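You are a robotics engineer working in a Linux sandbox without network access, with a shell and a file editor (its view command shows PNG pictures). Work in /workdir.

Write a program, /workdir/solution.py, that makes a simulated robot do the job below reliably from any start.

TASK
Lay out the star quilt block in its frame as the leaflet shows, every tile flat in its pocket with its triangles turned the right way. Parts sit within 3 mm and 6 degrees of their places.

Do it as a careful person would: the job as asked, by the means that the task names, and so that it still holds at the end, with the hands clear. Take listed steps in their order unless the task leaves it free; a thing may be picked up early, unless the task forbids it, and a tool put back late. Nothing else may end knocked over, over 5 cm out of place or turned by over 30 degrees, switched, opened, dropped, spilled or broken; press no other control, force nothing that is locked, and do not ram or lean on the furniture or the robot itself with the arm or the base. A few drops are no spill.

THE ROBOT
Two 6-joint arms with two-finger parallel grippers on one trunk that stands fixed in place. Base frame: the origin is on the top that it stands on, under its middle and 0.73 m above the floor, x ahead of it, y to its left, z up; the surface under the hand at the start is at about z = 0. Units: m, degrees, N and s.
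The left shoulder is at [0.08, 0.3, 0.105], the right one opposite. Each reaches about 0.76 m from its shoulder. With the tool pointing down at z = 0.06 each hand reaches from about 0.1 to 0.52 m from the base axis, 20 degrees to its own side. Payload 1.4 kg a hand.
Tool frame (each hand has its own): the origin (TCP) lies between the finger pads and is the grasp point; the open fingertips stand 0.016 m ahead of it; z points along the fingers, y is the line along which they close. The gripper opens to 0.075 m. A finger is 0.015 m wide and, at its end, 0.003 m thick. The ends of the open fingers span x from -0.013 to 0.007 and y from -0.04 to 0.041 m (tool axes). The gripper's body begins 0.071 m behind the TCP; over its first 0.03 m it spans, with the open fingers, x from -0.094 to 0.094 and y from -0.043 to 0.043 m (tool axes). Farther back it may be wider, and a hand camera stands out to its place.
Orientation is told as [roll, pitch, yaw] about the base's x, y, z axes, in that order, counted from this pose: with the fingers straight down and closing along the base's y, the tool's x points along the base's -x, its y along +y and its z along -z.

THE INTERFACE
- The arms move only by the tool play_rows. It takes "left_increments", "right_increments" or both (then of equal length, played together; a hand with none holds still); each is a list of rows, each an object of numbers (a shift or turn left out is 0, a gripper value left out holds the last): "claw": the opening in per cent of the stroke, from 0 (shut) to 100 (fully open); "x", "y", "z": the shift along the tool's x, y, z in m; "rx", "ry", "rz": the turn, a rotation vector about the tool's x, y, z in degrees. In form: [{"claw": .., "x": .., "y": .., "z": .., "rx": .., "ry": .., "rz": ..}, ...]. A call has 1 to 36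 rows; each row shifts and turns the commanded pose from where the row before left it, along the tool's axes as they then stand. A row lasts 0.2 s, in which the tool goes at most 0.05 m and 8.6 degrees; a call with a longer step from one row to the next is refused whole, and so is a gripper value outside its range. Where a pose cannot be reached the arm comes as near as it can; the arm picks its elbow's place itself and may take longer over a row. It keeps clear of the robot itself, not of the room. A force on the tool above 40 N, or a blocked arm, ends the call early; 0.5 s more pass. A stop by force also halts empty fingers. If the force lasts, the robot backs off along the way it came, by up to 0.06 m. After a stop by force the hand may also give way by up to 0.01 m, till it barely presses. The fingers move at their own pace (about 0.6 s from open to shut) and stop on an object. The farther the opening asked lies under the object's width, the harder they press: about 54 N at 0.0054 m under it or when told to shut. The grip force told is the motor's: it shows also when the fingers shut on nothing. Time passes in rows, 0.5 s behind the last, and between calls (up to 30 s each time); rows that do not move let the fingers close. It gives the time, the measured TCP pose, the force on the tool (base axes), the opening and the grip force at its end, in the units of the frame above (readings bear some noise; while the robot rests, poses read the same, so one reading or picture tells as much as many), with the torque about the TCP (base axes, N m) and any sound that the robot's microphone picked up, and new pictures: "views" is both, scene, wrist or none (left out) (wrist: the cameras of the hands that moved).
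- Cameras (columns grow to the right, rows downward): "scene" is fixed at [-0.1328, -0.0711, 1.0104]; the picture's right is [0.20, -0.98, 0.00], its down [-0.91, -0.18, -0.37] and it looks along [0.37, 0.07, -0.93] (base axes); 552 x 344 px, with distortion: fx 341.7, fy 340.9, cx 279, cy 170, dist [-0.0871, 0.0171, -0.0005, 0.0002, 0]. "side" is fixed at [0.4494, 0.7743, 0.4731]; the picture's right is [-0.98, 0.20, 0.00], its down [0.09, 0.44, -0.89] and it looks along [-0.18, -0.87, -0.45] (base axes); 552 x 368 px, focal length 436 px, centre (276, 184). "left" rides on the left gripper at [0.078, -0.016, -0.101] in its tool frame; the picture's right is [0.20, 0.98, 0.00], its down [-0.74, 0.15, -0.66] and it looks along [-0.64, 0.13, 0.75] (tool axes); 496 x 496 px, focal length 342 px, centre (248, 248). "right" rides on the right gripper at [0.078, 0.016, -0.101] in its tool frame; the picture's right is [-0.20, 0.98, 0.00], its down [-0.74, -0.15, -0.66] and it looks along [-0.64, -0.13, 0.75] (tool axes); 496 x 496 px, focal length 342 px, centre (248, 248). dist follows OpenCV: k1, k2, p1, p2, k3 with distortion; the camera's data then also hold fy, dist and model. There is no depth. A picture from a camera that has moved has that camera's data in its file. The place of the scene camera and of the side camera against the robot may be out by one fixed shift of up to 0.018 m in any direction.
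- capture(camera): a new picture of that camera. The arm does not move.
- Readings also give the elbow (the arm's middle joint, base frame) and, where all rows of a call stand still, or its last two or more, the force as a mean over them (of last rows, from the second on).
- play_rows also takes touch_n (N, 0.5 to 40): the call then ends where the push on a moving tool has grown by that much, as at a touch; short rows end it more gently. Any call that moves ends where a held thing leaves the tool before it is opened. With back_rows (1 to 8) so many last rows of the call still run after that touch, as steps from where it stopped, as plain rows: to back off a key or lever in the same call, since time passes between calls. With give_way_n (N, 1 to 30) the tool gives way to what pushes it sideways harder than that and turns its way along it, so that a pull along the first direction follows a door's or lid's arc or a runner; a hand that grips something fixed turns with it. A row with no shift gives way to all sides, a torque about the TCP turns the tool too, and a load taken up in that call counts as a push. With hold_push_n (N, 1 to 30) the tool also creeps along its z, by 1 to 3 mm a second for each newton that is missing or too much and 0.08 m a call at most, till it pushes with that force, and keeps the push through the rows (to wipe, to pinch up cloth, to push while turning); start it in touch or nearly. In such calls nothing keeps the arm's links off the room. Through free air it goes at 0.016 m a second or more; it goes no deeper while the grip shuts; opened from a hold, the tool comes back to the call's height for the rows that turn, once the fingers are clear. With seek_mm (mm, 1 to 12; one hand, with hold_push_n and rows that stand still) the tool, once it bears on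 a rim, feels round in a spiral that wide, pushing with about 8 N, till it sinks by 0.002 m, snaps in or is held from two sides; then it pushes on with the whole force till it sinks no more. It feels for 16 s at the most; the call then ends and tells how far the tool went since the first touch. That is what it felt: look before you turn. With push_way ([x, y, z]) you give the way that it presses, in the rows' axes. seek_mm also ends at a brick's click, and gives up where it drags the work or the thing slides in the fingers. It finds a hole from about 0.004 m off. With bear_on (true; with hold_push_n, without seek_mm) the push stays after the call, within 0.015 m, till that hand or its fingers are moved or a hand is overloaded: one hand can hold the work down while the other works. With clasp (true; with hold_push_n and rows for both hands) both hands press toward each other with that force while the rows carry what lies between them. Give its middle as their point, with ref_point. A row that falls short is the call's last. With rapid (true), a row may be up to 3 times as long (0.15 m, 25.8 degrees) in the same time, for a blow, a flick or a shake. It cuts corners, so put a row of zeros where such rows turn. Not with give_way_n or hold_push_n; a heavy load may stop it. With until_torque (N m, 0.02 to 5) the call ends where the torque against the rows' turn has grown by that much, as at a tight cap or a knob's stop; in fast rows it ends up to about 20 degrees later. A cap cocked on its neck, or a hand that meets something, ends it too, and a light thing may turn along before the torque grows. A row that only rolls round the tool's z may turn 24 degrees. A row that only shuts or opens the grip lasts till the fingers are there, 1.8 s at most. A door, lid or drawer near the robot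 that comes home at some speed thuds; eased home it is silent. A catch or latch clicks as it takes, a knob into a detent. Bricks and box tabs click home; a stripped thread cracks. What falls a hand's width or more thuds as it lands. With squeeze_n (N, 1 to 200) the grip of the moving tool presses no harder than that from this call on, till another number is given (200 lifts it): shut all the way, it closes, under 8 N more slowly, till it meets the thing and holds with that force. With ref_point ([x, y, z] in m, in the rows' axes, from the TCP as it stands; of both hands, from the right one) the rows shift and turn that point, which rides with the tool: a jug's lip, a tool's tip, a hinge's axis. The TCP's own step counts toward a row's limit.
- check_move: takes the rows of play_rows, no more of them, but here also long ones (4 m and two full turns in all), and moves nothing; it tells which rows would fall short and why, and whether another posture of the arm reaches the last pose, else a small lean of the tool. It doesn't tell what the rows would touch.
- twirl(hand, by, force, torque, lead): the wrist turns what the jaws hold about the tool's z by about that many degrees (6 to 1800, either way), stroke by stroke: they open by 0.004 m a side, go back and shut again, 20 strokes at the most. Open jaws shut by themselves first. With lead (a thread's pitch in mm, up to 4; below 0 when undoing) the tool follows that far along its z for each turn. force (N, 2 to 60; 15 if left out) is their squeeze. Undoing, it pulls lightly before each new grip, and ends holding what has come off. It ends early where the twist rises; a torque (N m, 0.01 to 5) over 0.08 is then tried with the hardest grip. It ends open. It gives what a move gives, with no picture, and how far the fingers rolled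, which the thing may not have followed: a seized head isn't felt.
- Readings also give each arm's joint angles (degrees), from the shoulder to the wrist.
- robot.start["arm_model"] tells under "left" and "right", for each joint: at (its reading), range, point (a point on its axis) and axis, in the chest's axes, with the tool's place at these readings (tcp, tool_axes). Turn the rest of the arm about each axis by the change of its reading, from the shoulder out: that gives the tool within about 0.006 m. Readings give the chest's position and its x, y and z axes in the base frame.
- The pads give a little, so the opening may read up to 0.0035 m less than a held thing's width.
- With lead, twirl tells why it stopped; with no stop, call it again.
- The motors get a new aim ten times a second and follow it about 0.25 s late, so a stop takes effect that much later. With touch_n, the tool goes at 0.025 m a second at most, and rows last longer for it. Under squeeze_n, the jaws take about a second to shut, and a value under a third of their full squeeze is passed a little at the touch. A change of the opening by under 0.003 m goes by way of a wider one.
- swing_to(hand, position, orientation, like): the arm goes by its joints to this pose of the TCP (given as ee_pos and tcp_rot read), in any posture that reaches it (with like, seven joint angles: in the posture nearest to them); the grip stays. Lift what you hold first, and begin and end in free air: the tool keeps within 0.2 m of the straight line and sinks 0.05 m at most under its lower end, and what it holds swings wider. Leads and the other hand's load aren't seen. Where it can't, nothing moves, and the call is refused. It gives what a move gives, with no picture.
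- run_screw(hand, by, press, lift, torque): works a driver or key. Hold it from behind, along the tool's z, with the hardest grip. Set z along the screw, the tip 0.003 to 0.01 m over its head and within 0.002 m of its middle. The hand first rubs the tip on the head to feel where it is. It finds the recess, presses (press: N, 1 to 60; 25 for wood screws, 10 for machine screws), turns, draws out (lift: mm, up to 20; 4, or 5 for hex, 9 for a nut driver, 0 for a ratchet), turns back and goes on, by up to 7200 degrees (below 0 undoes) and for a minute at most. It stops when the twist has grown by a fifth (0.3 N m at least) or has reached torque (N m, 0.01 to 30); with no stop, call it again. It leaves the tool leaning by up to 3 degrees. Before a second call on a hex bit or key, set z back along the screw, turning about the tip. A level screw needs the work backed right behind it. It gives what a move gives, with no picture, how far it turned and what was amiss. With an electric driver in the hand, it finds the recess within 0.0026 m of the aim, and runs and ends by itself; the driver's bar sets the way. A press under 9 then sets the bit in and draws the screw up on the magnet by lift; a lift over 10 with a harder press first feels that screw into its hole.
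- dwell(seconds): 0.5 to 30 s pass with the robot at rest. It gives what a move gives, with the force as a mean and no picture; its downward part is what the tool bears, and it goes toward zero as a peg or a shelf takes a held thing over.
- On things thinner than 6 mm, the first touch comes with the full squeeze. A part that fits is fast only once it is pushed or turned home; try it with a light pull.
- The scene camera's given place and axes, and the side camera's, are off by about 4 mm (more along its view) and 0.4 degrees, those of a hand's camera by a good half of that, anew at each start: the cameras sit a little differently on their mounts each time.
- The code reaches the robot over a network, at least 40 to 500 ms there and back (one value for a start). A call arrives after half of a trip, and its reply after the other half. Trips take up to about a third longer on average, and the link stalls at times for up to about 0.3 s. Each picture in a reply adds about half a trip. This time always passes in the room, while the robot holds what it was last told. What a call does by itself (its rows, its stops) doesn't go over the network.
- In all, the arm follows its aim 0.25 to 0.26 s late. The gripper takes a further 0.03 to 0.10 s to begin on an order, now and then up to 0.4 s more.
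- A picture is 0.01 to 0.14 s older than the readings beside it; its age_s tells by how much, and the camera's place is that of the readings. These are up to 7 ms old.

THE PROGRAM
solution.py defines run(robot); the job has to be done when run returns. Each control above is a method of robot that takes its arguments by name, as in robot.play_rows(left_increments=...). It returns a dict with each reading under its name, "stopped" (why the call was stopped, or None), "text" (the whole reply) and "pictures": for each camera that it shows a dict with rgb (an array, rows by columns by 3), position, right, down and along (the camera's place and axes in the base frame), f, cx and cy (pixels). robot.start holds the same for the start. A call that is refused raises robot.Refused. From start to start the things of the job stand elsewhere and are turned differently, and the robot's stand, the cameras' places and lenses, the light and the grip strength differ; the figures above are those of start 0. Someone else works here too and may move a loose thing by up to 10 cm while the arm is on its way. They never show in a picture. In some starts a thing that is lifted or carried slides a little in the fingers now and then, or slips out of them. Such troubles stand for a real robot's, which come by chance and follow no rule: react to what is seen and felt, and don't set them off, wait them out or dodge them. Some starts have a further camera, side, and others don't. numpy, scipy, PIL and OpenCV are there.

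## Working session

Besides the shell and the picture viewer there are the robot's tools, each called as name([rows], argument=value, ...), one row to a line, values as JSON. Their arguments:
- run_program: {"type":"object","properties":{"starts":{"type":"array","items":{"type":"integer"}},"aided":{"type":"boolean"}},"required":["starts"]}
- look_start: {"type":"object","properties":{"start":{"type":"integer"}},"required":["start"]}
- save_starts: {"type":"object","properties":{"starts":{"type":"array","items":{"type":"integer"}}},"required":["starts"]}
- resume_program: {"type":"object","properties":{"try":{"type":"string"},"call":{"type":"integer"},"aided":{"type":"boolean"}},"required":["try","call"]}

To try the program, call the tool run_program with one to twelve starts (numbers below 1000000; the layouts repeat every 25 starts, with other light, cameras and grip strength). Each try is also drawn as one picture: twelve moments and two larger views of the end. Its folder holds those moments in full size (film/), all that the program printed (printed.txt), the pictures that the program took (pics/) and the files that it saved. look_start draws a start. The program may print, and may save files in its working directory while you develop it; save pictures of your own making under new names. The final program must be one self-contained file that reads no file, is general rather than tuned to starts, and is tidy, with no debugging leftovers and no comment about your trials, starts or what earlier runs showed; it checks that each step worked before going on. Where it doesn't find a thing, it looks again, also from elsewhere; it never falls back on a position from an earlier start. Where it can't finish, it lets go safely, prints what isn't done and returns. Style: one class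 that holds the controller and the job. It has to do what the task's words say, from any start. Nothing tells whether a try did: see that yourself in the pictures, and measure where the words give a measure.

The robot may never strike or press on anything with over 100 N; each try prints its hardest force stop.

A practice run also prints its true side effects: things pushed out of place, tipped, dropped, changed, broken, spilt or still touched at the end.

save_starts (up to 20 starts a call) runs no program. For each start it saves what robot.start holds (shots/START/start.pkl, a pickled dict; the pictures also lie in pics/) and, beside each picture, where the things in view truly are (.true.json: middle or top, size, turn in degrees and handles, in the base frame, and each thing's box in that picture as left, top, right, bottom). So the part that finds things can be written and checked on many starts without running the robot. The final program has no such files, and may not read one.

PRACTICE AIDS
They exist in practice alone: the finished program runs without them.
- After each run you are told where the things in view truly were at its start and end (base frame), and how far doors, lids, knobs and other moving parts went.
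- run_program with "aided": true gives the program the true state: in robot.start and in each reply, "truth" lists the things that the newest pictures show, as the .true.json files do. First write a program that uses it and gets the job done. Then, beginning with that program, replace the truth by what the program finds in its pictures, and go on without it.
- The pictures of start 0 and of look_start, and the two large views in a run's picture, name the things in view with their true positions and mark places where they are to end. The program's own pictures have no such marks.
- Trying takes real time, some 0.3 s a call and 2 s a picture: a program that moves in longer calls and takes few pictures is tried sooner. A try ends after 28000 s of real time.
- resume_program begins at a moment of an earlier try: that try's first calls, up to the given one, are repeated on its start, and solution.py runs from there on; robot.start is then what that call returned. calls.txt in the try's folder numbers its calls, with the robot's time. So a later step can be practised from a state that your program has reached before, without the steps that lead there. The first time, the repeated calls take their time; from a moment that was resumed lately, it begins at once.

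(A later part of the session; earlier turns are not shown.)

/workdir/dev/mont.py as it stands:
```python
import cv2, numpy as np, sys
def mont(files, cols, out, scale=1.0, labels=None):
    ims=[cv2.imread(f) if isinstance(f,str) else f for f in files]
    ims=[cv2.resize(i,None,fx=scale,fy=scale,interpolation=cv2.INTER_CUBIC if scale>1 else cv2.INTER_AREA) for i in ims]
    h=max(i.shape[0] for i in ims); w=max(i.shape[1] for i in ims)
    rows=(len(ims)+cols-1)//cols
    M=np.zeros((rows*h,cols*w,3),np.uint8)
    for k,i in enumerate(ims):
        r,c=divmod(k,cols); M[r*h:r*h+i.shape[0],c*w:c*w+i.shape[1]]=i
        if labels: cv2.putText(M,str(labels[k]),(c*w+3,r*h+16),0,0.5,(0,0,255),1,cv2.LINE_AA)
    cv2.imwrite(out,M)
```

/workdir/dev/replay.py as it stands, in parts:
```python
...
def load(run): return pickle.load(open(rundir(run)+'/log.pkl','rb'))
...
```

run_program(starts=[74,75,76,77,78,79,80,81,82,83,84,85], aided=false)

```text
start 74: the program ran to its end; ended at 600 s after 540 calls; force stops 0; side effects: none; picture: runs/021_start74/film.png
truly, at the start (base frame, m): blue pinwheel tile middle [0.222, -0.368, 0.021], turned -5.0 degrees; blue pinwheel tile middle [0.256, -0.439, 0.021], turned -103.0 degrees; blue pinwheel tile middle [0.271, -0.596, 0.01], turned -55.0 degrees; blue pinwheel tile middle [0.382, -0.032, 0.021], turned -91.0 degrees; gold point tile middle [0.153, 0.01, 0.016], turned 8.0 degrees; gold point tile middle [0.382, -0.467, 0.021], turned -72.0 degrees; gold point tile middle [0.222, -0.032, 0.021], turned -93.0 degrees; gold point tile middle [0.317, -0.362, 0.021], turned -86.0 degrees; gold point tile middle [0.155, -0.586, 0.01], turned -142.0 degrees; gold point tile middle [0.174, -0.438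, 0.021], turned 168.0 degrees; gold point tile middle [0.256, 0.121, 0.021], turned -83.0 degrees; gold point tile middle [0.302, -0.032, 0.021], turned -89.0 degrees; green square tile middle [0.382, 0.042, 0.021], turned -91.0 degrees; green square tile middle [0.382, -0.368, 0.021], turned 177.0 degrees; green square tile middle [0.302, 0.042, 0.021], turned -178.0 degrees; green square tile middle [0.145, 0.091, 0.016], turned -132.0 degrees
truly, at the end (base frame, m): blue pinwheel tile middle [0.278, -0.226, 0.029], turned -90.0 degrees; blue pinwheel tile middle [0.277, -0.174, 0.029], turned 180.0 degrees; blue pinwheel tile middle [0.331, -0.174, 0.029], turned 90.0 degrees; blue pinwheel tile middle [0.331, -0.227, 0.029], turned 0.0 degrees; gold point tile middle [0.279, -0.122, 0.029], turned 0.0 degrees; gold point tile middle [0.331, -0.122, 0.029], turned 90.0 degrees; gold point tile middle [0.329, -0.279, 0.029], turned 180.0 degrees; gold point tile middle [0.382, -0.228, 0.029], turned 0.0 degrees; gold point tile middle [0.224, -0.225, 0.029], turned 90.0 degrees; gold point tile middle [0.278, -0.28, 0.029], turned -90.0 degrees; gold point tile middle [0.383, -0.175, 0.029], turned -90.0 degrees; gold point tile middle [0.225, -0.173, 0.029], turned 179.0 degrees; green square tile middle [0.225, -0.12, 0.029], turned 179.0 degrees; green square tile middle [0.384, -0.121, 0.029], turned 180.0 degrees; green square tile middle [0.383, -0.279, 0.029], turned 0.0 degrees; green square tile middle [0.224, -0.279, 0.029], turned 89.0 degrees
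The star block is laid out.

start 75: the program ran to its end; ended at 638 s after 638 calls; force stops 0; side effects: none; picture: runs/021_start75/film.png
truly, at the start (base frame, m): blue pinwheel tile middle [0.146, -0.163, 0.016], turned -140.0 degrees; blue pinwheel tile middle [0.302, -0.242, 0.021], turned -180.0 degrees; blue pinwheel tile middle [0.291, -0.377, 0.01], turned -32.0 degrees; blue pinwheel tile middle [0.364, 0.166, 0.021], turned 164.0 degrees; gold point tile middle [0.222, 0.242, 0.021], turned 0.0 degrees; gold point tile middle [0.382, -0.242, 0.021], turned 4.0 degrees; gold point tile middle [0.234, 0.152, 0.021], turned -99.0 degrees; gold point tile middle [0.302, -0.168, 0.021], turned 2.0 degrees; gold point tile middle [0.148, -0.294, 0.016], turned 125.0 degrees; gold point tile middle [0.222, -0.242, 0.021], turned -176.0 degrees; gold point tile middle [0.346, 0.326, 0.021], turned -77.0 degrees; gold point tile middle [0.297, 0.15, 0.021], turned -90.0 degrees; green square tile middle [0.477, 0.246, 0.01], turned 3.0 degrees; green square tile middle [0.382, -0.168, 0.021], turned 177.0 degrees; green square tile middle [0.302, 0.242, 0.021], turned -178.0 degrees; green square tile middle [0.222, 0.316, 0.021], turned -177.0 degrees
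truly, at the end (base frame, m): blue pinwheel tile middle [0.276, 0.026, 0.029], turned -180.0 degrees; blue pinwheel tile middle [0.276, -0.025, 0.029], turned -90.0 degrees; blue pinwheel tile middle [0.329, -0.026, 0.029], turned 0.0 degrees; blue pinwheel tile middle [0.328, 0.028, 0.029], turned 90.0 degrees; gold point tile middle [0.381, -0.024, 0.029], turned 0.0 degrees; gold point tile middle [0.327, 0.079, 0.029], turned 90.0 degrees; gold point tile middle [0.276, 0.08, 0.029], turned 0.0 degrees; gold point tile middle [0.223, -0.025, 0.029], turned 90.0 degrees; gold point tile middle [0.329, -0.078, 0.029], turned -180.0 degrees; gold point tile middle [0.275, -0.078, 0.029], turned -90.0 degrees; gold point tile middle [0.223, 0.026, 0.029], turned 180.0 degrees; gold point tile middle [0.38, 0.028, 0.029], turned -90.0 degrees; green square tile middle [0.223, -0.079, 0.029], turned 90.0 degrees; green square tile middle [0.381, -0.079, 0.029], turned -180.0 degrees; green square tile middle [0.381, 0.079, 0.029], turned 0.0 degrees; green square tile middle [0.222, 0.08, 0.029], turned 0.0 degrees
The star block is laid out.

start 76: the program ran to its end; ended at 631 s after 555 calls; force stops 0; side effects: none; picture: runs/021_start76/film.png
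truly, at the start (base frame, m): blue pinwheel tile middle [0.179, -0.36, 0.021], turned -175.0 degrees; blue pinwheel tile middle [0.259, -0.449, 0.021], turned -112.0 degrees; blue pinwheel tile middle [0.354, -0.534, 0.021], turned -146.0 degrees; blue pinwheel tile middle [0.381, 0.012, 0.021], turned -66.0 degrees; gold point tile middle [0.126, 0.048, 0.01], turned 132.0 degrees; gold point tile middle [0.382, -0.442, 0.021], turned 4.0 degrees; gold point tile middle [0.222, -0.032, 0.021], turned -93.0 degrees; gold point tile middle [0.302, -0.368, 0.021], turned 2.0 degrees; gold point tile middle [0.159, -0.566, 0.016], turned 93.0 degrees; gold point tile middle [0.16, -0.441, 0.018], turned -18.0 degrees; gold point tile middle [0.255, 0.139, 0.021], turned -41.0 degrees; gold point tile middle [0.302, -0.032, 0.021], turned -89.0 degrees; green square tile middle [0.392, 0.089, 0.021], turned -24.0 degrees; green square tile middle [0.382, -0.368, 0.021], turned 177.0 degrees; green square tile middle [0.302, 0.042, 0.021], turned -178.0 degrees; green square tile middle [0.163, 0.126, 0.019], turned 63.0 degrees
truly, at the end (base frame, m): blue pinwheel tile middle [0.275, -0.176, 0.029], turned 180.0 degrees; blue pinwheel tile middle [0.276, -0.228, 0.029], turned -90.0 degrees; blue pinwheel tile middle [0.329, -0.228, 0.029], turned 0.0 degrees; blue pinwheel tile middle [0.329, -0.176, 0.029], turned 90.0 degrees; gold point tile middle [0.277, -0.122, 0.029], turned 0.0 degrees; gold point tile middle [0.382, -0.227, 0.029], turned 0.0 degrees; gold point tile middle [0.224, -0.175, 0.029], turned -180.0 degrees; gold point tile middle [0.224, -0.228, 0.029], turned 90.0 degrees; gold point tile middle [0.276, -0.281, 0.029], turned -89.0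 degrees; gold point tile middle [0.329, -0.123, 0.029], turned 90.0 degrees; gold point tile middle [0.382, -0.176, 0.029], turned -90.0 degrees; gold point tile middle [0.33, -0.281, 0.029], turned -180.0 degrees; green square tile middle [0.222, -0.123, 0.029], turned 0.0 degrees; green square tile middle [0.38, -0.122, 0.029], turned -180.0 degrees; green square tile middle [0.382, -0.281, 0.029], turned 91.0 degrees; green square tile middle [0.223, -0.281, 0.029], turned -89.0 degrees
The star block is laid out.

start 77: the program ran to its end; ended at 615 s after 577 calls; force stops 0; side effects: none; picture: runs/021_start77/film.png
truly, at the start (base frame, m): blue pinwheel tile middle [0.222, -0.268, 0.021], turned -5.0 degrees; blue pinwheel tile middle [0.301, -0.365, 0.021], turned 4.0 degrees; blue pinwheel tile middle [0.246, -0.514, 0.01], turned 168.0 degrees; blue pinwheel tile middle [0.382, 0.068, 0.021], turned -91.0 degrees; gold point tile middle [0.222, 0.142, 0.021], turned 0.0 degrees; gold point tile middle [0.39, -0.416, 0.021], turned -98.0 degrees; gold point tile middle [0.141, 0.051, 0.01], turned 3.0 degrees; gold point tile middle [0.302, -0.268, 0.021], turned 2.0 degrees; gold point tile middle [0.181, -0.506, 0.01], turned -173.0 degrees; gold point tile middle [0.184, -0.413, 0.021], turned -155.0 degrees; gold point tile middle [0.316, 0.207, 0.021], turned -27.0 degrees; gold point tile middle [0.302, 0.068, 0.021], turned -89.0 degrees; green square tile middle [0.382, 0.142, 0.021], turned -91.0 degrees; green square tile middle [0.382, -0.268, 0.021], turned 177.0 degrees; green square tile middle [0.302, 0.142, 0.021], turned -178.0 degrees; green square tile middle [0.222, 0.216, 0.021], turned -177.0 degrees
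truly, at the end (base frame, m): blue pinwheel tile middle [0.33, -0.073, 0.029], turned 90.0 degrees; blue pinwheel tile middle [0.276, -0.127, 0.029], turned -90.0 degrees; blue pinwheel tile middle [0.328, -0.127, 0.029], turned 0.0 degrees; blue pinwheel tile middle [0.276, -0.074, 0.029], turned -180.0 degrees; gold point tile middle [0.383, -0.075, 0.029], turned -90.0 degrees; gold point tile middle [0.382, -0.126, 0.029], turned 0.0 degrees; gold point tile middle [0.276, -0.179, 0.029], turned -90.0 degrees; gold point tile middle [0.224, -0.126, 0.029], turned 90.0 degrees; gold point tile middle [0.33, -0.021, 0.029], turned 90.0 degrees; gold point tile middle [0.33, -0.18, 0.029], turned -180.0 degrees; gold point tile middle [0.276, -0.021, 0.029], turned 0.0 degrees; gold point tile middle [0.224, -0.075, 0.029], turned -180.0 degrees; green square tile middle [0.382, -0.021, 0.029], turned -90.0 degrees; green square tile middle [0.382, -0.18, 0.029], turned -180.0 degrees; green square tile middle [0.224, -0.18, 0.029], turned 90.0 degrees; green square tile middle [0.225, -0.021, 0.029], turned -90.0 degrees
The star block is laid out.

start 78: the program ran to its end; ended at 673 s after 562 calls; force stops 0; side effects: none; picture: runs/021_start78/film.png
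truly, at the start (base frame, m): blue pinwheel tile middle [0.144, -0.09, 0.016], turned 127.0 degrees; blue pinwheel tile middle [0.288, -0.131, 0.021], turned -85.0 degrees; blue pinwheel tile middle [0.302, -0.216, 0.021], turned -2.0 degrees; blue pinwheel tile middle [0.39, 0.278, 0.021], turned 54.0 degrees; gold point tile middle [0.195, 0.337, 0.021], turned -144.0 degrees; gold point tile middle [0.372, -0.181, 0.021], turned 86.0 degrees; gold point tile middle [0.222, 0.268, 0.021], turned -93.0 degrees; gold point tile middle [0.302, -0.068, 0.021], turned 2.0 degrees; gold point tile middle [0.26, -0.308, 0.01], turned 55.0 degrees; gold point tile middle [0.149, -0.181, 0.016], turned 123.0 degrees; gold point tile middle [0.335, 0.422, 0.021], turned 101.0 degrees; gold point tile middle [0.302, 0.268, 0.021], turned -89.0 degrees; green square tile middle [0.458, 0.36, 0.01], turned -175.0 degrees; green square tile middle [0.382, -0.068, 0.021], turned 177.0 degrees; green square tile middle [0.302, 0.342, 0.021], turned -178.0 degrees; green square tile middle [0.234, 0.431, 0.021], turned 120.0 degrees
truly, at the end (base frame, m): blue pinwheel tile middle [0.274, 0.126, 0.029], turned 180.0 degrees; blue pinwheel tile middle [0.276, 0.073, 0.029], turned -89.0 degrees; blue pinwheel tile middle [0.328, 0.074, 0.029], turned 0.0 degrees; blue pinwheel tile middle [0.327, 0.127, 0.029], turned 90.0 degrees; gold point tile middle [0.326, 0.18, 0.029], turned 90.0 degrees; gold point tile middle [0.275, 0.021, 0.029], turned -90.0 degrees; gold point tile middle [0.329, 0.021, 0.029], turned -180.0 degrees; gold point tile middle [0.38, 0.075, 0.029], turned 0.0 degrees; gold point tile middle [0.222, 0.074, 0.029], turned 90.0 degrees; gold point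 tile middle [0.222, 0.126, 0.029], turned -180.0 degrees; gold point tile middle [0.275, 0.179, 0.029], turned 0.0 degrees; gold point tile middle [0.381, 0.127, 0.029], turned -90.0 degrees; green square tile middle [0.222, 0.02, 0.029], turned -180.0 degrees; green square tile middle [0.38, 0.021, 0.029], turned -179.0 degrees; green square tile middle [0.38, 0.18, 0.029], turned -180.0 degrees; green square tile middle [0.221, 0.179, 0.029], turned -90.0 degrees
The star block is laid out.

start 79: the program ran to its end; ended at 597 s after 576 calls; force stops 0; side effects: none; picture: runs/021_start79/film.png
truly, at the start (base frame, m): blue pinwheel tile middle [0.222, -0.368, 0.021], turned -5.0 degrees; blue pinwheel tile middle [0.302, -0.442, 0.021], turned -180.0 degrees; blue pinwheel tile middle [0.363, -0.518, 0.021], turned -7.0 degrees; blue pinwheel tile middle [0.382, -0.032, 0.021], turned -91.0 degrees; gold point tile middle [0.222, 0.042, 0.021], turned 0.0 degrees; gold point tile middle [0.382, -0.442, 0.021], turned 4.0 degrees; gold point tile middle [0.132, 0.005, 0.01], turned -130.0 degrees; gold point tile middle [0.302, -0.368, 0.021], turned 2.0 degrees; gold point tile middle [0.199, -0.53, 0.021], turned -131.0 degrees; gold point tile middle [0.174, -0.437, 0.021], turned -93.0 degrees; gold point tile middle [0.302, 0.116, 0.021], turned 4.0 degrees; gold point tile middle [0.302, -0.032, 0.021], turned -89.0 degrees; green square tile middle [0.407, 0.087, 0.021], turned -137.0 degrees; green square tile middle [0.386, -0.356, 0.021], turned 24.0 degrees; green square tile middle [0.302, 0.042, 0.021], turned -178.0 degrees; green square tile middle [0.217, 0.131, 0.021], turned -53.0 degrees
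truly, at the end (base frame, m): blue pinwheel tile middle [0.275, -0.226, 0.029], turned -90.0 degrees; blue pinwheel tile middle [0.275, -0.172, 0.029], turned -180.0 degrees; blue pinwheel tile middle [0.328, -0.173, 0.029], turned 90.0 degrees; blue pinwheel tile middle [0.329, -0.226, 0.029], turned 0.0 degrees; gold point tile middle [0.381, -0.174, 0.029], turned -90.0 degrees; gold point tile middle [0.382, -0.225, 0.029], turned 0.0 degrees; gold point tile middle [0.222, -0.225, 0.029], turned 90.0 degrees; gold point tile middle [0.329, -0.277, 0.029], turned -180.0 degrees; gold point tile middle [0.328, -0.12, 0.029], turned 90.0 degrees; gold point tile middle [0.275, -0.278, 0.029], turned -90.0 degrees; gold point tile middle [0.274, -0.12, 0.029], turned 0.0 degrees; gold point tile middle [0.222, -0.174, 0.029], turned -180.0 degrees; green square tile middle [0.223, -0.12, 0.029], turned -180.0 degrees; green square tile middle [0.223, -0.279, 0.029], turned 90.0 degrees; green square tile middle [0.38, -0.12, 0.029], turned 90.0 degrees; green square tile middle [0.381, -0.279, 0.029], turned -90.0 degrees
The star block is laid out.

start 80: the program ran to its end; ended at 646 s after 605 calls; force stops 0; side effects: none; picture: runs/021_start80/film.png
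truly, at the start (base frame, m): blue pinwheel tile middle [0.195, -0.36, 0.021], turned -115.0 degrees; blue pinwheel tile middle [0.302, -0.442, 0.021], turned -180.0 degrees; blue pinwheel tile middle [0.271, -0.531, 0.021], turned -168.0 degrees; blue pinwheel tile middle [0.382, -0.032, 0.021], turned -91.0 degrees; gold point tile middle [0.135, -0.007, 0.01], turned 59.0 degrees; gold point tile middle [0.369, -0.508, 0.021], turned -138.0 degrees; gold point tile middle [0.137, -0.098, 0.01], turned 111.0 degrees; gold point tile middle [0.302, -0.368, 0.021], turned 2.0 degrees; gold point tile middle [0.131, -0.54, 0.01], turned -116.0 degrees; gold point tile middle [0.2, -0.475, 0.021], turned 101.0 degrees; gold point tile middle [0.306, 0.128, 0.021], turned -162.0 degrees; gold point tile middle [0.302, -0.032, 0.021], turned -89.0 degrees; green square tile middle [0.394, 0.033, 0.021], turned 174.0 degrees; green square tile middle [0.382, -0.368, 0.021], turned 177.0 degrees; green square tile middle [0.302, 0.042, 0.021], turned -178.0 degrees; green square tile middle [0.133, 0.069, 0.01], turned 35.0 degrees
truly, at the end (base frame, m): blue pinwheel tile middle [0.328, -0.226, 0.029], turned 0.0 degrees; blue pinwheel tile middle [0.276, -0.175, 0.029], turned 180.0 degrees; blue pinwheel tile middle [0.328, -0.173, 0.029], turned 90.0 degrees; blue pinwheel tile middle [0.275, -0.227, 0.029], turned -90.0 degrees; gold point tile middle [0.328, -0.121, 0.029], turned 90.0 degrees; gold point tile middle [0.381, -0.175, 0.029], turned -90.0 degrees; gold point tile middle [0.224, -0.226, 0.029], turned 90.0 degrees; gold point tile middle [0.276, -0.279, 0.029], turned -90.0 degrees; gold point tile middle [0.382, -0.227, 0.029], turned 0.0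 degrees; gold point tile middle [0.328, -0.28, 0.029], turned 180.0 degrees; gold point tile middle [0.277, -0.121, 0.029], turned 0.0 degrees; gold point tile middle [0.224, -0.173, 0.029], turned 180.0 degrees; green square tile middle [0.223, -0.121, 0.029], turned 89.0 degrees; green square tile middle [0.223, -0.28, 0.029], turned 90.0 degrees; green square tile middle [0.38, -0.121, 0.029], turned 90.0 degrees; green square tile middle [0.382, -0.279, 0.029], turned 90.0 degrees
The star block is laid out.

start 81: the program ran to its end; ended at 700 s after 586 calls; force stops 0; side effects: none; picture: runs/021_start81/film.png
truly, at the start (base frame, m): blue pinwheel tile middle [0.234, -0.311, 0.021], turned 36.0 degrees; blue pinwheel tile middle [0.302, -0.392, 0.021], turned -180.0 degrees; blue pinwheel tile middle [0.318, -0.565, 0.01], turned -11.0 degrees; blue pinwheel tile middle [0.382, 0.018, 0.021], turned -91.0 degrees; gold point tile middle [0.222, 0.092, 0.021], turned 0.0 degrees; gold point tile middle [0.469, -0.437, 0.01], turned -122.0 degrees; gold point tile middle [0.182, 0.014, 0.021], turned -118.0 degrees; gold point tile middle [0.302, -0.318, 0.021], turned 2.0 degrees; gold point tile middle [0.208, -0.51, 0.017], turned -168.0 degrees; gold point tile middle [0.222, -0.392, 0.021], turned -176.0 degrees; gold point tile middle [0.302, 0.166, 0.021], turned 4.0 degrees; gold point tile middle [0.291, 0.013, 0.021], turned 159.0 degrees; green square tile middle [0.446, 0.096, 0.017], turned 0.0 degrees; green square tile middle [0.382, -0.318, 0.021], turned 177.0 degrees; green square tile middle [0.352, 0.102, 0.021], turned -164.0 degrees; green square tile middle [0.189, 0.166, 0.021], turned -67.0 degrees
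truly, at the end (base frame, m): blue pinwheel tile middle [0.329, -0.176, 0.029], turned 0.0 degrees; blue pinwheel tile middle [0.277, -0.123, 0.029], turned -180.0 degrees; blue pinwheel tile middle [0.329, -0.124, 0.029], turned 90.0 degrees; blue pinwheel tile middle [0.276, -0.177, 0.029], turned -90.0 degrees; gold point tile middle [0.382, -0.176, 0.029], turned 0.0 degrees; gold point tile middle [0.277, -0.229, 0.029], turned -90.0 degrees; gold point tile middle [0.225, -0.176, 0.029], turned 90.0 degrees; gold point tile middle [0.224, -0.125, 0.029], turned -180.0 degrees; gold point tile middle [0.382, -0.124, 0.029], turned -90.0 degrees; gold point tile middle [0.33, -0.229, 0.029], turned -179.0 degrees; gold point tile middle [0.276, -0.071, 0.029], turned 0.0 degrees; gold point tile middle [0.33, -0.071, 0.029], turned 90.0 degrees; green square tile middle [0.381, -0.07, 0.029], turned 0.0 degrees; green square tile middle [0.225, -0.23, 0.029], turned 90.0 degrees; green square tile middle [0.381, -0.229, 0.029], turned -180.0 degrees; green square tile middle [0.224, -0.071, 0.029], turned 180.0 degrees
The star block is laid out.

start 82: the program ran to its end; ended at 548 s after 512 calls; force stops 0; side effects: none; picture: runs/021_start82/film.png
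truly, at the start (base frame, m): blue pinwheel tile middle [0.226, -0.381, 0.021], turned -32.0 degrees; blue pinwheel tile middle [0.302, -0.442, 0.021], turned -180.0 degrees; blue pinwheel tile middle [0.329, -0.558, 0.017], turned -10.0 degrees; blue pinwheel tile middle [0.373, -0.037, 0.021], turned 131.0 degrees; gold point tile middle [0.134, 0.01, 0.01], turned -39.0 degrees; gold point tile middle [0.403, -0.459, 0.021], turned 39.0 degrees; gold point tile middle [0.222, -0.032, 0.021], turned -93.0 degrees; gold point tile middle [0.302, -0.368, 0.021], turned 2.0 degrees; gold point tile middle [0.177, -0.588, 0.01], turned 42.0 degrees; gold point tile middle [0.143, -0.443, 0.016], turned -53.0 degrees; gold point tile middle [0.302, 0.116, 0.021], turned 4.0 degrees; gold point tile middle [0.302, -0.032, 0.021], turned -89.0 degrees; green square tile middle [0.391, 0.056, 0.021], turned -154.0 degrees; green square tile middle [0.372, -0.356, 0.021], turned 53.0 degrees; green square tile middle [0.292, 0.028, 0.021], turned 177.0 degrees; green square tile middle [0.191, 0.085, 0.021], turned -45.0 degrees
truly, at the end (base frame, m): blue pinwheel tile middle [0.329, -0.226, 0.029], turned 0.0 degrees; blue pinwheel tile middle [0.277, -0.227, 0.029], turned -90.0 degrees; blue pinwheel tile middle [0.277, -0.175, 0.029], turned 180.0 degrees; blue pinwheel tile middle [0.328, -0.175, 0.029], turned 90.0 degrees; gold point tile middle [0.276, -0.122, 0.029], turned 0.0 degrees; gold point tile middle [0.382, -0.175, 0.029], turned -90.0 degrees; gold point tile middle [0.328, -0.28, 0.029], turned 180.0 degrees; gold point tile middle [0.33, -0.122, 0.029], turned 90.0 degrees; gold point tile middle [0.224, -0.226, 0.029], turned 90.0 degrees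; gold point tile middle [0.223, -0.174, 0.029], turned 180.0 degrees; gold point tile middle [0.382, -0.227, 0.029], turned 0.0 degrees; gold point tile middle [0.277, -0.28, 0.029], turned -90.0 degrees; green square tile middle [0.224, -0.12, 0.029], turned -90.0 degrees; green square tile middle [0.382, -0.121, 0.029], turned 0.0 degrees; green square tile middle [0.223, -0.28, 0.029], turned 90.0 degrees; green square tile middle [0.382, -0.279, 0.029], turned -90.0 degrees
The star block is laid out.

start 83: the program ran to its end; ended at 750 s after 642 calls; force stops 0; side effects: none; picture: runs/021_start83/film.png
truly, at the start (base frame, m): blue pinwheel tile middle [0.222, -0.068, 0.021], turned -5.0 degrees; blue pinwheel tile middle [0.319, -0.201, 0.021], turned 134.0 degrees; blue pinwheel tile middle [0.317, -0.299, 0.01], turned -50.0 degrees; blue pinwheel tile middle [0.382, 0.268, 0.021], turned -91.0 degrees; gold point tile middle [0.222, 0.342, 0.021], turned 0.0 degrees; gold point tile middle [0.457, -0.17, 0.016], turned 52.0 degrees; gold point tile middle [0.222, 0.268, 0.021], turned -93.0 degrees; gold point tile middle [0.302, -0.068, 0.021], turned 2.0 degrees; gold point tile middle [0.2, -0.269, 0.016], turned -112.0 degrees; gold point tile middle [0.222, -0.142, 0.021], turned -176.0 degrees; gold point tile middle [0.284, 0.438, 0.021], turned 169.0 degrees; gold point tile middle [0.302, 0.268, 0.021], turned -89.0 degrees; green square tile middle [0.396, 0.367, 0.021], turned -158.0 degrees; green square tile middle [0.382, -0.068, 0.021], turned 177.0 degrees; green square tile middle [0.302, 0.342, 0.021], turned -178.0 degrees; green square tile middle [0.193, 0.409, 0.021], turned -176.0 degrees
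truly, at the end (base frame, m): blue pinwheel tile middle [0.331, 0.128, 0.029], turned 90.0 degrees; blue pinwheel tile middle [0.276, 0.074, 0.029], turned -90.0 degrees; blue pinwheel tile middle [0.33, 0.074, 0.029], turned 0.0 degrees; blue pinwheel tile middle [0.277, 0.127, 0.029], turned 180.0 degrees; gold point tile middle [0.329, 0.18, 0.029], turned 90.0 degrees; gold point tile middle [0.33, 0.022, 0.029], turned 180.0 degrees; gold point tile middle [0.383, 0.128, 0.029], turned -90.0 degrees; gold point tile middle [0.224, 0.076, 0.029], turned 90.0 degrees; gold point tile middle [0.383, 0.075, 0.029], turned 0.0 degrees; gold point tile middle [0.276, 0.022, 0.029], turned -90.0 degrees; gold point tile middle [0.278, 0.179, 0.029], turned 0.0 degrees; gold point tile middle [0.225, 0.128, 0.029], turned 180.0 degrees; green square tile middle [0.224, 0.022, 0.029], turned 90.0 degrees; green square tile middle [0.382, 0.021, 0.029], turned 180.0 degrees; green square tile middle [0.224, 0.181, 0.029], turned 180.0 degrees; green square tile middle [0.383, 0.18, 0.029], turned 180.0 degrees
The star block is laid out.

start 84: the program ran to its end; ended at 665 s after 588 calls; force stops 0; side effects: none; picture: runs/021_start84/film.png
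truly, at the start (base frame, m): blue pinwheel tile middle [0.222, -0.268, 0.021], turned -5.0 degrees; blue pinwheel tile middle [0.302, -0.342, 0.021], turned -180.0 degrees; blue pinwheel tile middle [0.337, -0.464, 0.017], turned -144.0 degrees; blue pinwheel tile middle [0.382, 0.068, 0.021], turned -91.0 degrees; gold point tile middle [0.188, 0.137, 0.021], turned 144.0 degrees; gold point tile middle [0.444, -0.379, 0.018], turned -43.0 degrees; gold point tile middle [0.222, 0.068, 0.021], turned -93.0 degrees; gold point tile middle [0.302, -0.268, 0.021], turned 2.0 degrees; gold point tile middle [0.255, -0.502, 0.01], turned 159.0 degrees; gold point tile middle [0.202, -0.384, 0.021], turned 154.0 degrees; gold point tile middle [0.322, 0.238, 0.021], turned -73.0 degrees; gold point tile middle [0.284, 0.069, 0.021], turned 83.0 degrees; green square tile middle [0.444, 0.154, 0.018], turned -22.0 degrees; green square tile middle [0.382, -0.268, 0.021], turned 177.0 degrees; green square tile middle [0.317, 0.154, 0.021], turned 155.0 degrees; green square tile middle [0.222, 0.216, 0.021], turned -177.0 degrees
truly, at the end (base frame, m): blue pinwheel tile middle [0.329, -0.128, 0.029], turned 0.0 degrees; blue pinwheel tile middle [0.33, -0.074, 0.029], turned 90.0 degrees; blue pinwheel tile middle [0.277, -0.128, 0.029], turned -90.0 degrees; blue pinwheel tile middle [0.276, -0.074, 0.029], turned 180.0 degrees; gold point tile middle [0.33, -0.022, 0.029], turned 90.0 degrees; gold point tile middle [0.329, -0.18, 0.029], turned 180.0 degrees; gold point tile middle [0.276, -0.022, 0.029], turned 0.0 degrees; gold point tile middle [0.223, -0.127, 0.029], turned 90.0 degrees; gold point tile middle [0.382, -0.075, 0.029], turned -90.0 degrees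; gold point tile middle [0.277, -0.18, 0.029], turned -90.0 degrees; gold point tile middle [0.224, -0.075, 0.029], turned 180.0 degrees; gold point tile middle [0.381, -0.126, 0.029], turned 0.0 degrees; green square tile middle [0.382, -0.181, 0.029], turned 0.0 degrees; green square tile middle [0.223, -0.179, 0.029], turned 180.0 degrees; green square tile middle [0.224, -0.021, 0.029], turned 90.0 degrees; green square tile middle [0.382, -0.021, 0.029], turned 179.0 degrees
The star block is laid out.

start 85: the program ran to its end; ended at 637 s after 559 calls; force stops 0; side effects: none; picture: runs/021_start85/film.png
truly, at the start (base frame, m): blue pinwheel tile middle [0.222, -0.268, 0.021], turned -5.0 degrees; blue pinwheel tile middle [0.326, -0.363, 0.021], turned -109.0 degrees; blue pinwheel tile middle [0.346, -0.454, 0.019], turned -35.0 degrees; blue pinwheel tile middle [0.382, 0.068, 0.021], turned -91.0 degrees; gold point tile middle [0.149, 0.098, 0.015], turned 96.0 degrees; gold point tile middle [0.403, -0.355, 0.021], turned 120.0 degrees; gold point tile middle [0.128, 0.012, 0.01], turned 29.0 degrees; gold point tile middle [0.293, -0.282, 0.021], turned 133.0 degrees; gold point tile middle [0.222, -0.465, 0.016], turned 87.0 degrees; gold point tile middle [0.223, -0.385, 0.021], turned -176.0 degrees; gold point tile middle [0.288, 0.219, 0.021], turned 56.0 degrees; gold point tile middle [0.247, 0.074, 0.021], turned -173.0 degrees; green square tile middle [0.382, 0.142, 0.021], turned -91.0 degrees; green square tile middle [0.382, -0.268, 0.021], turned 177.0 degrees; green square tile middle [0.302, 0.142, 0.021], turned -178.0 degrees; green square tile middle [0.212, 0.174, 0.021], turned -10.0 degrees
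truly, at the end (base frame, m): blue pinwheel tile middle [0.329, -0.126, 0.029], turned 0.0 degrees; blue pinwheel tile middle [0.328, -0.075, 0.029], turned 90.0 degrees; blue pinwheel tile middle [0.276, -0.126, 0.029], turned -90.0 degrees; blue pinwheel tile middle [0.275, -0.074, 0.029], turned -180.0 degrees; gold point tile middle [0.382, -0.125, 0.029], turned 0.0 degrees; gold point tile middle [0.328, -0.02, 0.029], turned 90.0 degrees; gold point tile middle [0.277, -0.022, 0.029], turned 0.0 degrees; gold point tile middle [0.223, -0.127, 0.029], turned 90.0 degrees; gold point tile middle [0.33, -0.18, 0.029], turned -180.0 degrees; gold point tile middle [0.277, -0.18, 0.029], turned -90.0 degrees; gold point tile middle [0.223, -0.073, 0.029], turned -180.0 degrees; gold point tile middle [0.382, -0.074, 0.029], turned -90.0 degrees; green square tile middle [0.382, -0.02, 0.029], turned -180.0 degrees; green square tile middle [0.223, -0.18, 0.029], turned -180.0 degrees; green square tile middle [0.222, -0.021, 0.029], turned 90.0 degrees; green square tile middle [0.382, -0.179, 0.029], turned -90.0 degrees
The star block is laid out.
```

View /workdir/runs/021_start74/film.png

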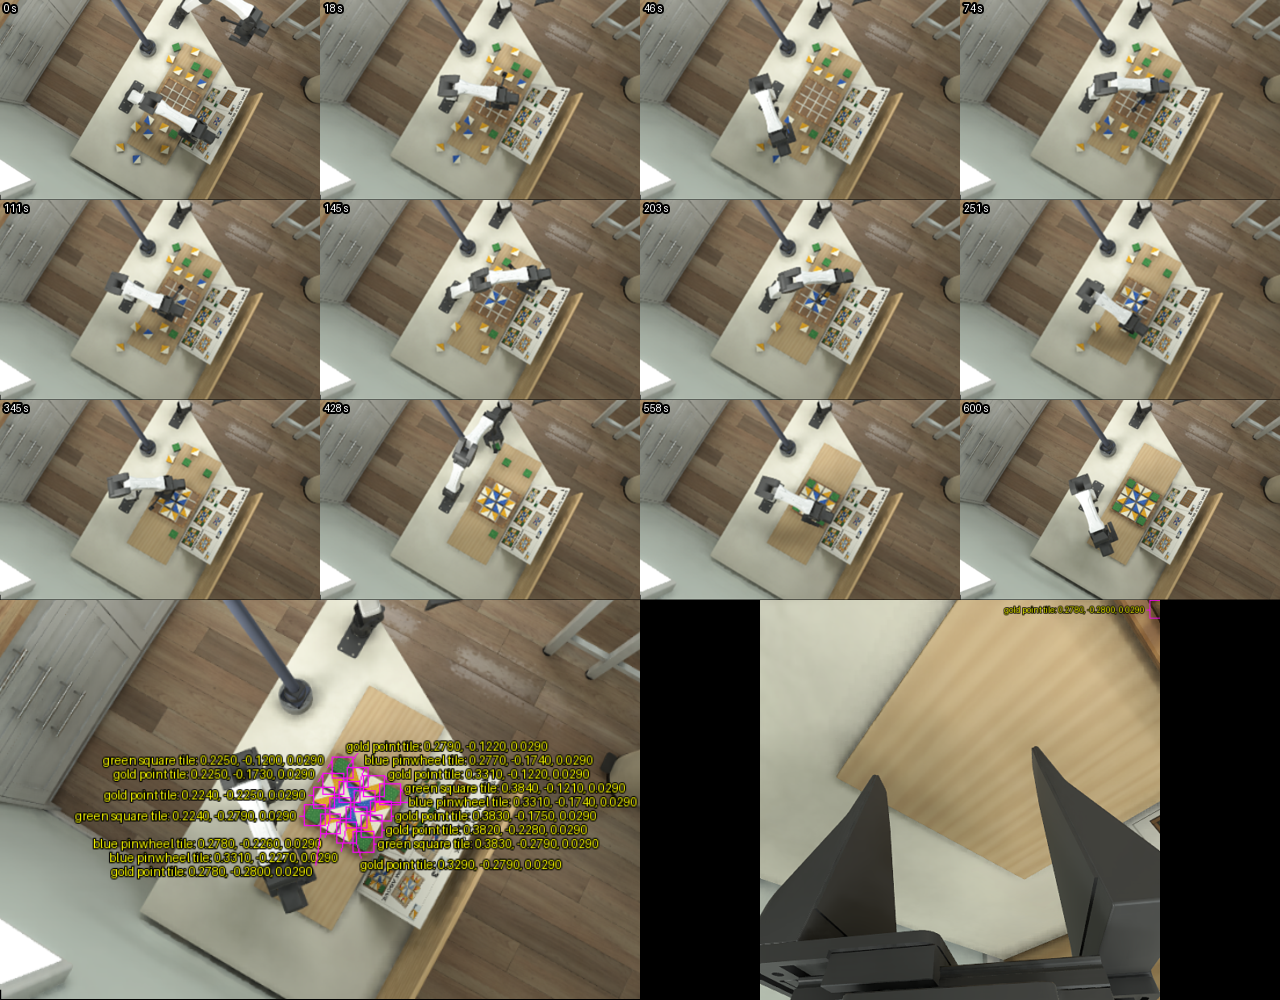

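```bash
cd /workdir; cp solution.py dev/good_v3.py; ls runs/021_start74 runs/021_start74/film; ls runs/021_start74/pics | head -5; ls runs/021_start74/pics | wc -l; head -c 600 runs/021_start74/calls.txt; cat dev/drift.py dev/ends.py
```

```text
runs/021_start74:
calls.txt
film
film.png
pics
printed.txt
solution.py

runs/021_start74/film:
00_0s.png
01_18s.png
02_46s.png
03_74s.png
04_111s.png
05_145s.png
06_203s.png
07_251s.png
08_345s.png
09_428s.png
10_558s.png
11_600s.png
000_left.json
000_left.png
000_right.json
000_right.png
000_scene.json
252
1 0.3 s check_move
2 2.9 s play_rows
3 3.1 s check_move
4 6.2 s play_rows
5 6.3 s capture
6 6.6 s check_move
7 10.0 s play_rows
8 10.1 s capture
9 10.8 s check_move
10 12.8 s play_rows
11 13.0 s capture
12 13.3 s check_move
13 18.3 s play_rows
14 18.5 s capture
15 18.7 s capture
16 19.0 s check_move
17 22.4 s play_rows
18 22.6 s check_move
19 27.8 s play_rows
20 28.0 s capture
21 28.6 s check_move
22 32.9 s play_rows
23 33.0 s capture
24 33.3 s check_move
25 38.8 s play_rows
26 38.9 s capture
27 39.2 s capture
28 40.7 s check_move
29 46.4 s play_rows
30 46.5 s check_move
31 50.4 s play_rows
32from replay import *
def seated(tr): return np.array([t['centre'][:2] for t in tr if abs(t['centre'][2]-0.029)<0.0006 and t['tilt']<2]).reshape(-1,2)*1000
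for run in sys.argv[1:]:
    L=load(run); notes={}
    for l in open(rundir(run)+'/notes.txt'):
        if l[0].isdigit(): notes.setdefault(int(l.split()[0]),[]).append(l.strip())
    prev=None; tot=np.zeros(2); last=0; print('==',run)
    for i,(n,k,o) in enumerate(L):
        if n!='capture': continue
        S=seated(o['truth'])
        if prev is not None and len(S) and len(prev):
            d=S[:,None]-prev[None]; m=np.linalg.norm(d,axis=2)<6
            if m.sum():
                mv=d[m].mean(0); tot+=mv
                if np.abs(d[m]).mean(0).max()>0.45 and m.sum()>1:
                    txt=[x for j in range(last+2,i+2) for x in notes.get(j,[]) if 'lower' in x or 'let go' in x]
                    print(i+1,m.sum(),mv,'tot',tot,'|',' '.join(txt)[:130])
        prev=S; last=i
"""ends.py RUN: tiles not seated at the end, and where each injected drop landed (aided runs)."""
from replay import *
for d in sorted(glob.glob(f'/workdir/runs/{sys.argv[1]}*/log.pkl')):
    L=pickle.load(open(d,'rb')); print('==',d.split('/')[-2],len(L))
    tr=[o['truth'] for n,k,o in L if n=='capture' and 'truth' in o]
    seen=set()
    for i,(n,k,o) in enumerate(L):
        if n!='capture': continue
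        for t in o['truth']:
            if t['tilt']>22 or (0.0305<t['centre'][2] and t['tilt']>6):
                key=(t['name'],round(t['centre'][0],2),round(t['centre'][1],2),round(t['tilt']/8))
                if key not in seen: seen.add(key); print('  ',i+1,t['name'][:5],t['centre'],'yaw',t['yaw'],'tilt',t['tilt'])
```

```bash
cd /workdir/dev; cat replay.py | head -60; python - <<'E'
import pickle
L=pickle.load(open('/workdir/runs/020_start62/log.pkl','rb'))
for n,k,o in L[::-1]:
    if n=='capture' and o.get('truth'): print(o['truth'][0]); print({t['name'] for t in o['truth']}); break
E
cat t53.py
```

```text
"""replay(run, hook): replays the run's own solution.py on its log. hook(job, arm, view, index, reply) after each look."""
import sys,glob,pickle,numpy as np,cv2; sys.path.insert(0,'/workdir/dev')
from mont import mont
np.set_printoptions(suppress=True,linewidth=170,precision=2)
def rundir(run): return (glob.glob(f'/workdir/runs/{run}') or sorted(glob.glob(f'/workdir/runs/{run}*'))[-1:])[0]
def load(run): return pickle.load(open(rundir(run)+'/log.pkl','rb'))
def unpack(o): return dict(o,pictures={n:dict(p,rgb=cv2.imdecode(p['rgb'],1) if p['rgb'].ndim<3 else p['rgb']) for n,p in o.get('pictures',{}).items()})
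class Done(BaseException): pass
class Fake:
    class Refused(Exception): pass
    def __init__(s,L,stop): s.L=L; s.i=0; s.start=L[0][2]; s.stop=stop
    def __getattr__(s,name):
        def call(**k):
            if s.i+1>=min(len(s.L),s.stop+1): raise Done()
            s.i+=1; assert s.L[s.i][0]==name,(s.i,name,s.L[s.i][0]); return unpack(s.L[s.i][2])
        return call
def replay(run,hook=None,stop=10**9,patch=None):
    G={}; exec(open(rundir(run)+'/solution.py').read(),G); L=load(run); r=Fake(L,stop)
    class H(G['Dev']):
        def look(s,arm):
            v=super().look(arm)
            if hook: hook(s,arm,v,r.i,L[r.i][2],G)
            return v
    if patch: patch(H,G)
    j=H(G['Logged'](r))
    try: j.run()
    except Done: pass
    return j,G
def draw(j,G,v,arm=None):
    im=np.ascontiguousarray(v.rgb[...,::-1].astype(np.uint8))
    def box(T,col):
        P=G['carry'](T,G['CORNERS'])
        if ((P-v.eye[:3,3])@v.eye[:3,2]).min()<0.02: return
        uv=j.project(v,P)
        for a,b in G['EDGES'][[0,1,2,3,4,9],:2]: cv2.line(im,tuple((uv[a]*16-8).round().astype(int)),tuple((uv[b]*16-8).round().astype(int)),col,1,cv2.LINE_AA,4)
    for t in j.tiles: box(t.pose,(255,0,255) if t.rough else (0,255,0) if t.pocket else (0,0,255))
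    if arm and arm.held: box(j.tool(arm)@arm.held.grip,(255,255,0))
    mk=j.frame_marks(v,j.frame())
    for u in j.project(v,G['carry'](j.frame(),mk[:,:3])): cv2.circle(im,tuple((u*16-8).round().astype(int)),12,(255,0,0),-1,cv2.LINE_AA,4)
    return im
def show(run,calls,cols=3,scale=1.0):
    ims=[];lab=[]
    def hook(j,arm,v,i,o,G):
        if i+1 in calls: ims.append(draw(j,G,v,arm)); lab.append(i+1)
    j,G=replay(run,hook,max(calls)); mont(ims,cols,'/workdir/view/a.png',scale,lab); return j,G
if __name__=='__main__': show(sys.argv[1],[int(a) for a in sys.argv[2:]])
{'name': 'blue pinwheel tile', 'centre': [0.275, -0.126, 0.029], 'size': [0.044, 0.044, 0.02], 'yaw': -90.0, 'tilt': 0, 'foot_top_z': [0.019, 0.039]}
{'blue pinwheel tile', 'green square tile', 'gold point tile'}
from replay import *
import sys,re
from scipy.spatial.transform import Rotation as Rot
FY=pickle.load(open('fy.pkl','rb'))
def seated(tr): return np.array([t['centre'][:2] for t in tr if abs(t['centre'][2]-0.029)<0.0006 and t['tilt']<2]).reshape(-1,2)*1000
rows=[]
for d in sorted(glob.glob('/workdir/runs/%s*/'%sys.argv[1])):
    run=d.split('/')[-2]; L=load(run); notes=open(d+'notes.txt').read().split('\n'); have=set()
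    if not rows: print(L[30][2]['truth'][:1] if L[30][2].get('truth') else [o['truth'][0] for n,k,o in L if n=='capture'][0])
    for l in notes:
        m=re.match(r'(\d+)  let go \((\S+) (\S+) .*seated',l)
        if not m: continue
        c=int(m[1]); p=(round((float(m[2])+78.75)/52.5),round((float(m[3])+78.75)/52.5))
        i=max(j for j in range(c-7,c) if L[j][0]=='play_rows' and sum('claw' in r for r in list(L[j][1].values())[0])==4)
        h=list(L[i][1])[0].split('_')[0]; P=lambda j:np.array(L[j][2][h+'_ee_pos'])*1000
        a,b=seated(L[i-1][2]['truth']),seated(L[c-1][2]['truth'])
        dd=b[:,None]-a[None]; mm=np.linalg.norm(dd,axis=2)<6
        yaw=L[i][2][h+'_tcp_rot'][2]; ax=0 if abs(abs(yaw)-90)<45 else 1
        e=np.eye(2,dtype=int)[ax]; nb=[tuple(np.array(p)+s*e) in have for s in (-1,1)]; have.add(p)
        j0=max(j for j in range(i) if L[j][0]=='play_rows')
        if mm.sum()>2: rows.append((ax,*nb,(P(i)-P(j0))[ax],(P(i+1)-P(i))[ax],*dd[mm].mean(0),mm.sum(),L[j0][2][h+'_ft_force'][2],(P(i)-P(j0))[2],h=='left',L[i][2][h+'_width']*1000,*p))
A=np.array(rows,float); pickle.dump(A,open('/tmp/rel.pkl','wb'))
for ax in (0,1):
  for nm in (0,1):
    for npl in (0,1):
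        m=(A[:,0]==ax)&(A[:,1]==nm)&(A[:,2]==npl)
        if m.sum(): print('axis',ax,'nb-',nm,'nb+',npl,'n',m.sum(),'open move',A[m,3].mean().round(2),A[m,3].std().round(2),'lift move',A[m,4].mean().round(2),A[m,4].std().round(2),'creep',A[m,5:7].mean(0),A[m,5:7].std(0))
print(A[np.abs(A[:,5:7]).max(1)>0.35])
```

```bash
cd /workdir/dev; python drift.py 020_start62 020_start63 020_start64 020_start65 020_start66 020_start67 020_start68 020_start69 020_start70 020_start71 020_start72 020_start73 | cut -c1-200
```

```text
== 020_start62
84 2 [ 0.  -0.5] tot [ 0.  -0.5] | 84  let go (-27.0 26.2 29.0 y-0.1 t0.0) seated known
439 12 [0.5 0. ] tot [ 0.44 -0.47] | 439  let go (-79.3 78.5 29.0 y0.0 t0.0) seated known
== 020_start63
550 11 [ 0.64 -0.09] tot [0.81 0.06] | 550  let go (-26.9 -78.3 29.0 y90.2 t0.0) seated known
== 020_start64
160 4 [ 0. -1.] tot [ 0.   -0.67] | 160  let go (-26.6 26.5 29.0 y0.4 t0.0) seated known
== 020_start65
== 020_start66
174 4 [0.25 1.  ] tot [0.25 1.  ] | 174  let go (-26.1 -26.9 29.0 y90.0 t0.0) seated known
552 11 [-1.    0.09] tot [-0.55  1.22] | 552  let go (26.3 79.4 29.0 y-90.2 t0.0) seated known
== 020_start67
144 4 [ 0.5  -0.25] tot [0.5  0.08] | 144  let go (-27.0 26.1 29.0 y-0.2 t0.0) seated known
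== 020_start68
153 4 [-0.5  -0.25] tot [-0.17 -0.25] | 153  let go (26.9 -26.7 29.0 y-179.9 t0.0) seated known
== 020_start69
88 2 [0.5 0. ] tot [0.5 0. ] | 88  let go (-25.7 -25.5 29.0 y90.2 t0.0) seated known
196 4 [ 0. -1.] tot [ 0.5 -1. ] | 196  let go (26.0 26.7 29.0 y-90.0 t0.0) seated known
555 11 [0.18 0.45] tot [ 0.76 -0.45] | 555  let go (78.7 -26.9 29.0 y-180.0 t0.0) seated known
596 11 [0.45 0.09] tot [ 1.21 -0.35] | 596  let go (-26.9 -79.3 29.0 y90.0 t0.0) seated known
662 14 [ 0.  -0.5] tot [ 1.14 -1.16] | 662  let go (-78.6 79.0 29.0 y-0.0 t0.0) seated known
== 020_start70
500 11 [ 0.   -0.45] tot [ 0.25 -0.02] | 500  let go (-78.6 26.8 29.0 y0.1 t0.0) seated known
609 12 [0.67 0.25] tot [0.92 0.23] | 609  let go (-26.9 78.9 29.0 y179.9 t0.0) seated known
== 020_start71
131 3 [0. 0.] tot [0. 0.] | 131  let go (-25.7 26.9 29.0 y-0.1 t0.0) seated known
== 020_start72
91 2 [ 0.  -0.5] tot [-1.  -0.5] | 91  let go (-25.9 25.8 29.0 y-0.2 t0.0) seated known
169 3 [0.33 0.33] tot [-0.67 -0.17] | 169  let go (26.4 26.1 29.0 y-90.2 t0.0) seated known
202 4 [0.25 1.  ] tot [-0.42  0.83] | 202  let go (-26.3 -26.8 29.0 y89.8 t0.0) seated known
638 13 [ 0.08 -0.31] tot [-0.34  0.5 ] | 638  let go (79.6 -79.5 29.0 y0.1 t0.0) seated known
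671 14 [ 0.71 -0.14] tot [0.37 0.28] | 671  let go (-79.4 -79.3 29.0 y-0.2 t0.0) seated known
710 15 [-0.6  0.2] tot [-0.23  0.48] | 710  let go (79.1 79.0 29.0 y0.1 t0.0) seated known
== 020_start73
433 10 [-0.5  0. ] tot [ 0.6  -1.41] | 433  let go (27.0 -78.9 29.0 y-0.0 t0.0) seated known
```

```bash
cd /workdir; ls runs | tr '\n' ' ' | cut -c1-900; echo; for d in runs/00[1-7]*; do echo $d; head -c 300 $d/printed.txt | head -4; done 2>/dev/null | head -70
```

```text
003_start13 004_start13 005_start0 005_start1 005_start15 005_start2 005_start23 005_start3 006_start13 007_start13 008_start13 009_start13 010_start0 010_start1 010_start15 010_start3 011_start27 011_start29 011_start30 011_start31 011_start32 011_start33 011_start34 011_start42 011_start45 011_start47 011_start48 011_start49 012_start33 013_start33 014_start33 015_start10 015_start11 015_start12 015_start14 015_start16 015_start18 015_start19 015_start21 016_start50 016_start51 016_start52 016_start53 016_start54 016_start55 016_start56 016_start57 016_start58 016_start59 016_start60 016_start61 017_start57 018_start50 018_start51 018_start52 018_start53 018_start54 018_start55 018_start56 018_start57 018_start58 018_start59 018_start60 018_start61 019_start61 020_start62 020_start63 020_start64 020_start65 020_start66 020_start67 020_start68 020_start69 020_start70 020_start71 020_sta

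runs/003_start13
runs/004_start13
1 zero t0.8 cmd [ 398.5 -296.6  118.7] err [0.  0.2 0. ] rot [0. 0. 0.] F [-0.9, -0.3, -0.1] q [0.4, 26.6, 0.0, 73.4, 81.8, 89.7, 0.4] w 0.075 
clock: 0.8
left_ee_pos: [0.3982, 0.2963, 0.1121]
left_tcp_rot: [-0.4, 0.8, 0.0]
runs/005_start0
fy 0.0
1  t1.5 cmd [ 300. -300.  120.] err [-0.1  0.9 -1.1] rot [ 0.   0.3 -0.1] F [4.0, -0.3, 0.9] q [0.2, 2.9, 0.0, 103.1, 74.4, 90.0, 0.2] w 0.075 
2  t4.7 cmd [288.7  44.1  75. ] err [0.2 0.  0.8] rot [ 0.6 -0.1 -0.1] F [-4.6, -5.4, -2.7] q [52.4, 38.3, 0.0, 64.4, 74.6, 89.6, 37.8] w 0.075 
3 smruns/005_start1
fy -0.2
1  t1.4 cmd [ 300. -300.  120.] err [ 0.9  0.8 -0.7] rot [ 0.2  0.6 -0.1] F [6.8, 0.0, 2.3] q [0.0, 3.3, 0.0, 102.6, 74.6, 89.8, 0.1] w 0.075 
2  t3.2 cmd [ 288.7 -155.9   75. ] err [1.  0.9 1.8] rot [0.5 0.2 0. ] F [4.9, 1.0, 1.1] q [26.4, 6.4, 0.0, 108.7, 62.7, 89.3, 35.8] w 0.075 
3 smallruns/005_start15
fy -0.05
1  t1.6 cmd [ 300. -300.  120.] err [-0.9 -0.5 -0.1] rot [0.2 0.4 0.1] F [4.3, 0.4, 1.8] q [-0.2, 2.7, 0.0, 103.1, 74.6, 89.8, -0.3] w 0.075 
2  t4.7 cmd [288.7  -5.9  75. ] err [-0.2 -0.2  1.8] rot [0.3 0.1 0. ] F [-5.4, -6.9, -3.5] q [47.8, 28.2, 0.0, 80.0, 69.4, 89.6, 37.2] w 0.075 
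3 smruns/005_start2
fy -0.1
1  t1.4 cmd [ 300. -300.  120.] err [ 0.1  0.8 -0.9] rot [ 0.3  0.4 -0.1] F [4.6, 0.0, 2.1] q [0.0, 2.9, 0.0, 103.0, 74.5, 89.7, 0.1] w 0.0749 
2  t3.8 cmd [288.7 -55.9  75. ] err [-1.5 -1.   1.2] rot [ 0.1  0.2 -0.1] F [-3.1, -3.1, -0.8] q [42.2, 19.5, 0.0, 92.6, 65.8, 89.6, 37.0] w 0.0749 runs/005_start23
fy 0.0
1  t1.4 cmd [ 300. -300.  120.] err [-2.2  1.8 -0.6] rot [0.2 0.6 0.1] F [6.0, 1.6, 2.8] q [0.2, 2.7, 0.0, 103.3, 74.7, 89.8, 0.2] w 0.075 
2  t4.7 cmd [288.7  44.1  75. ] err [-0.  -1.3  1.1] rot [ 0.3 -0.2 -0. ] F [-6.8, -8.5, -2.9] q [52.5, 38.2, 0.0, 64.4, 74.9, 89.9, 37.7] w 0.075 
3 smaruns/005_start3
fy 0.1
1  t1.5 cmd [ 300. -300.  120.] err [-0.4  1.3 -0.3] rot [ 0.1  0.2 -0. ] F [5.7, -1.0, 2.9] q [0.2, 2.7, 0.0, 103.1, 74.5, 89.9, 0.2] w 0.075 
2  t4.3 cmd [365.1  17.   76.8] err [-0.3 -2.4 -0.8] rot [-0.1  0.1  0.1] F [-7.4, -5.1, -3.3] q [40.2, 29.5, 0.0, 79.1, 58.4, 88.6, 63.5] w 0.075 
3runs/006_start13
[ 0.6 -0.9 -0.5] [1.7 1.9 0.8] [-0.4 -1.2 -2.8] [-0.6 -0.2 -0.6] [-0.1  0.8  0.1] [-0.5 -0.1  0.3]
[-0.4 -0.8 -0.1] [-0.1 -1.1 -1.2] [ 0.6  0.1 -1.1] [ 0.1  0.4 -0.8] [ 0.2  0.2 -0.3] [ 0.7 -0.4  0. ]
[-1.1 -1.7  1.7] [ 0.8  0.1 -0. ] [-0.   1.  -0.2] [1.6 0.9 0.2] [-1.5 -0.1 -2. ] [-0.6  0.2 -1.8]
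runs/007_start13
```

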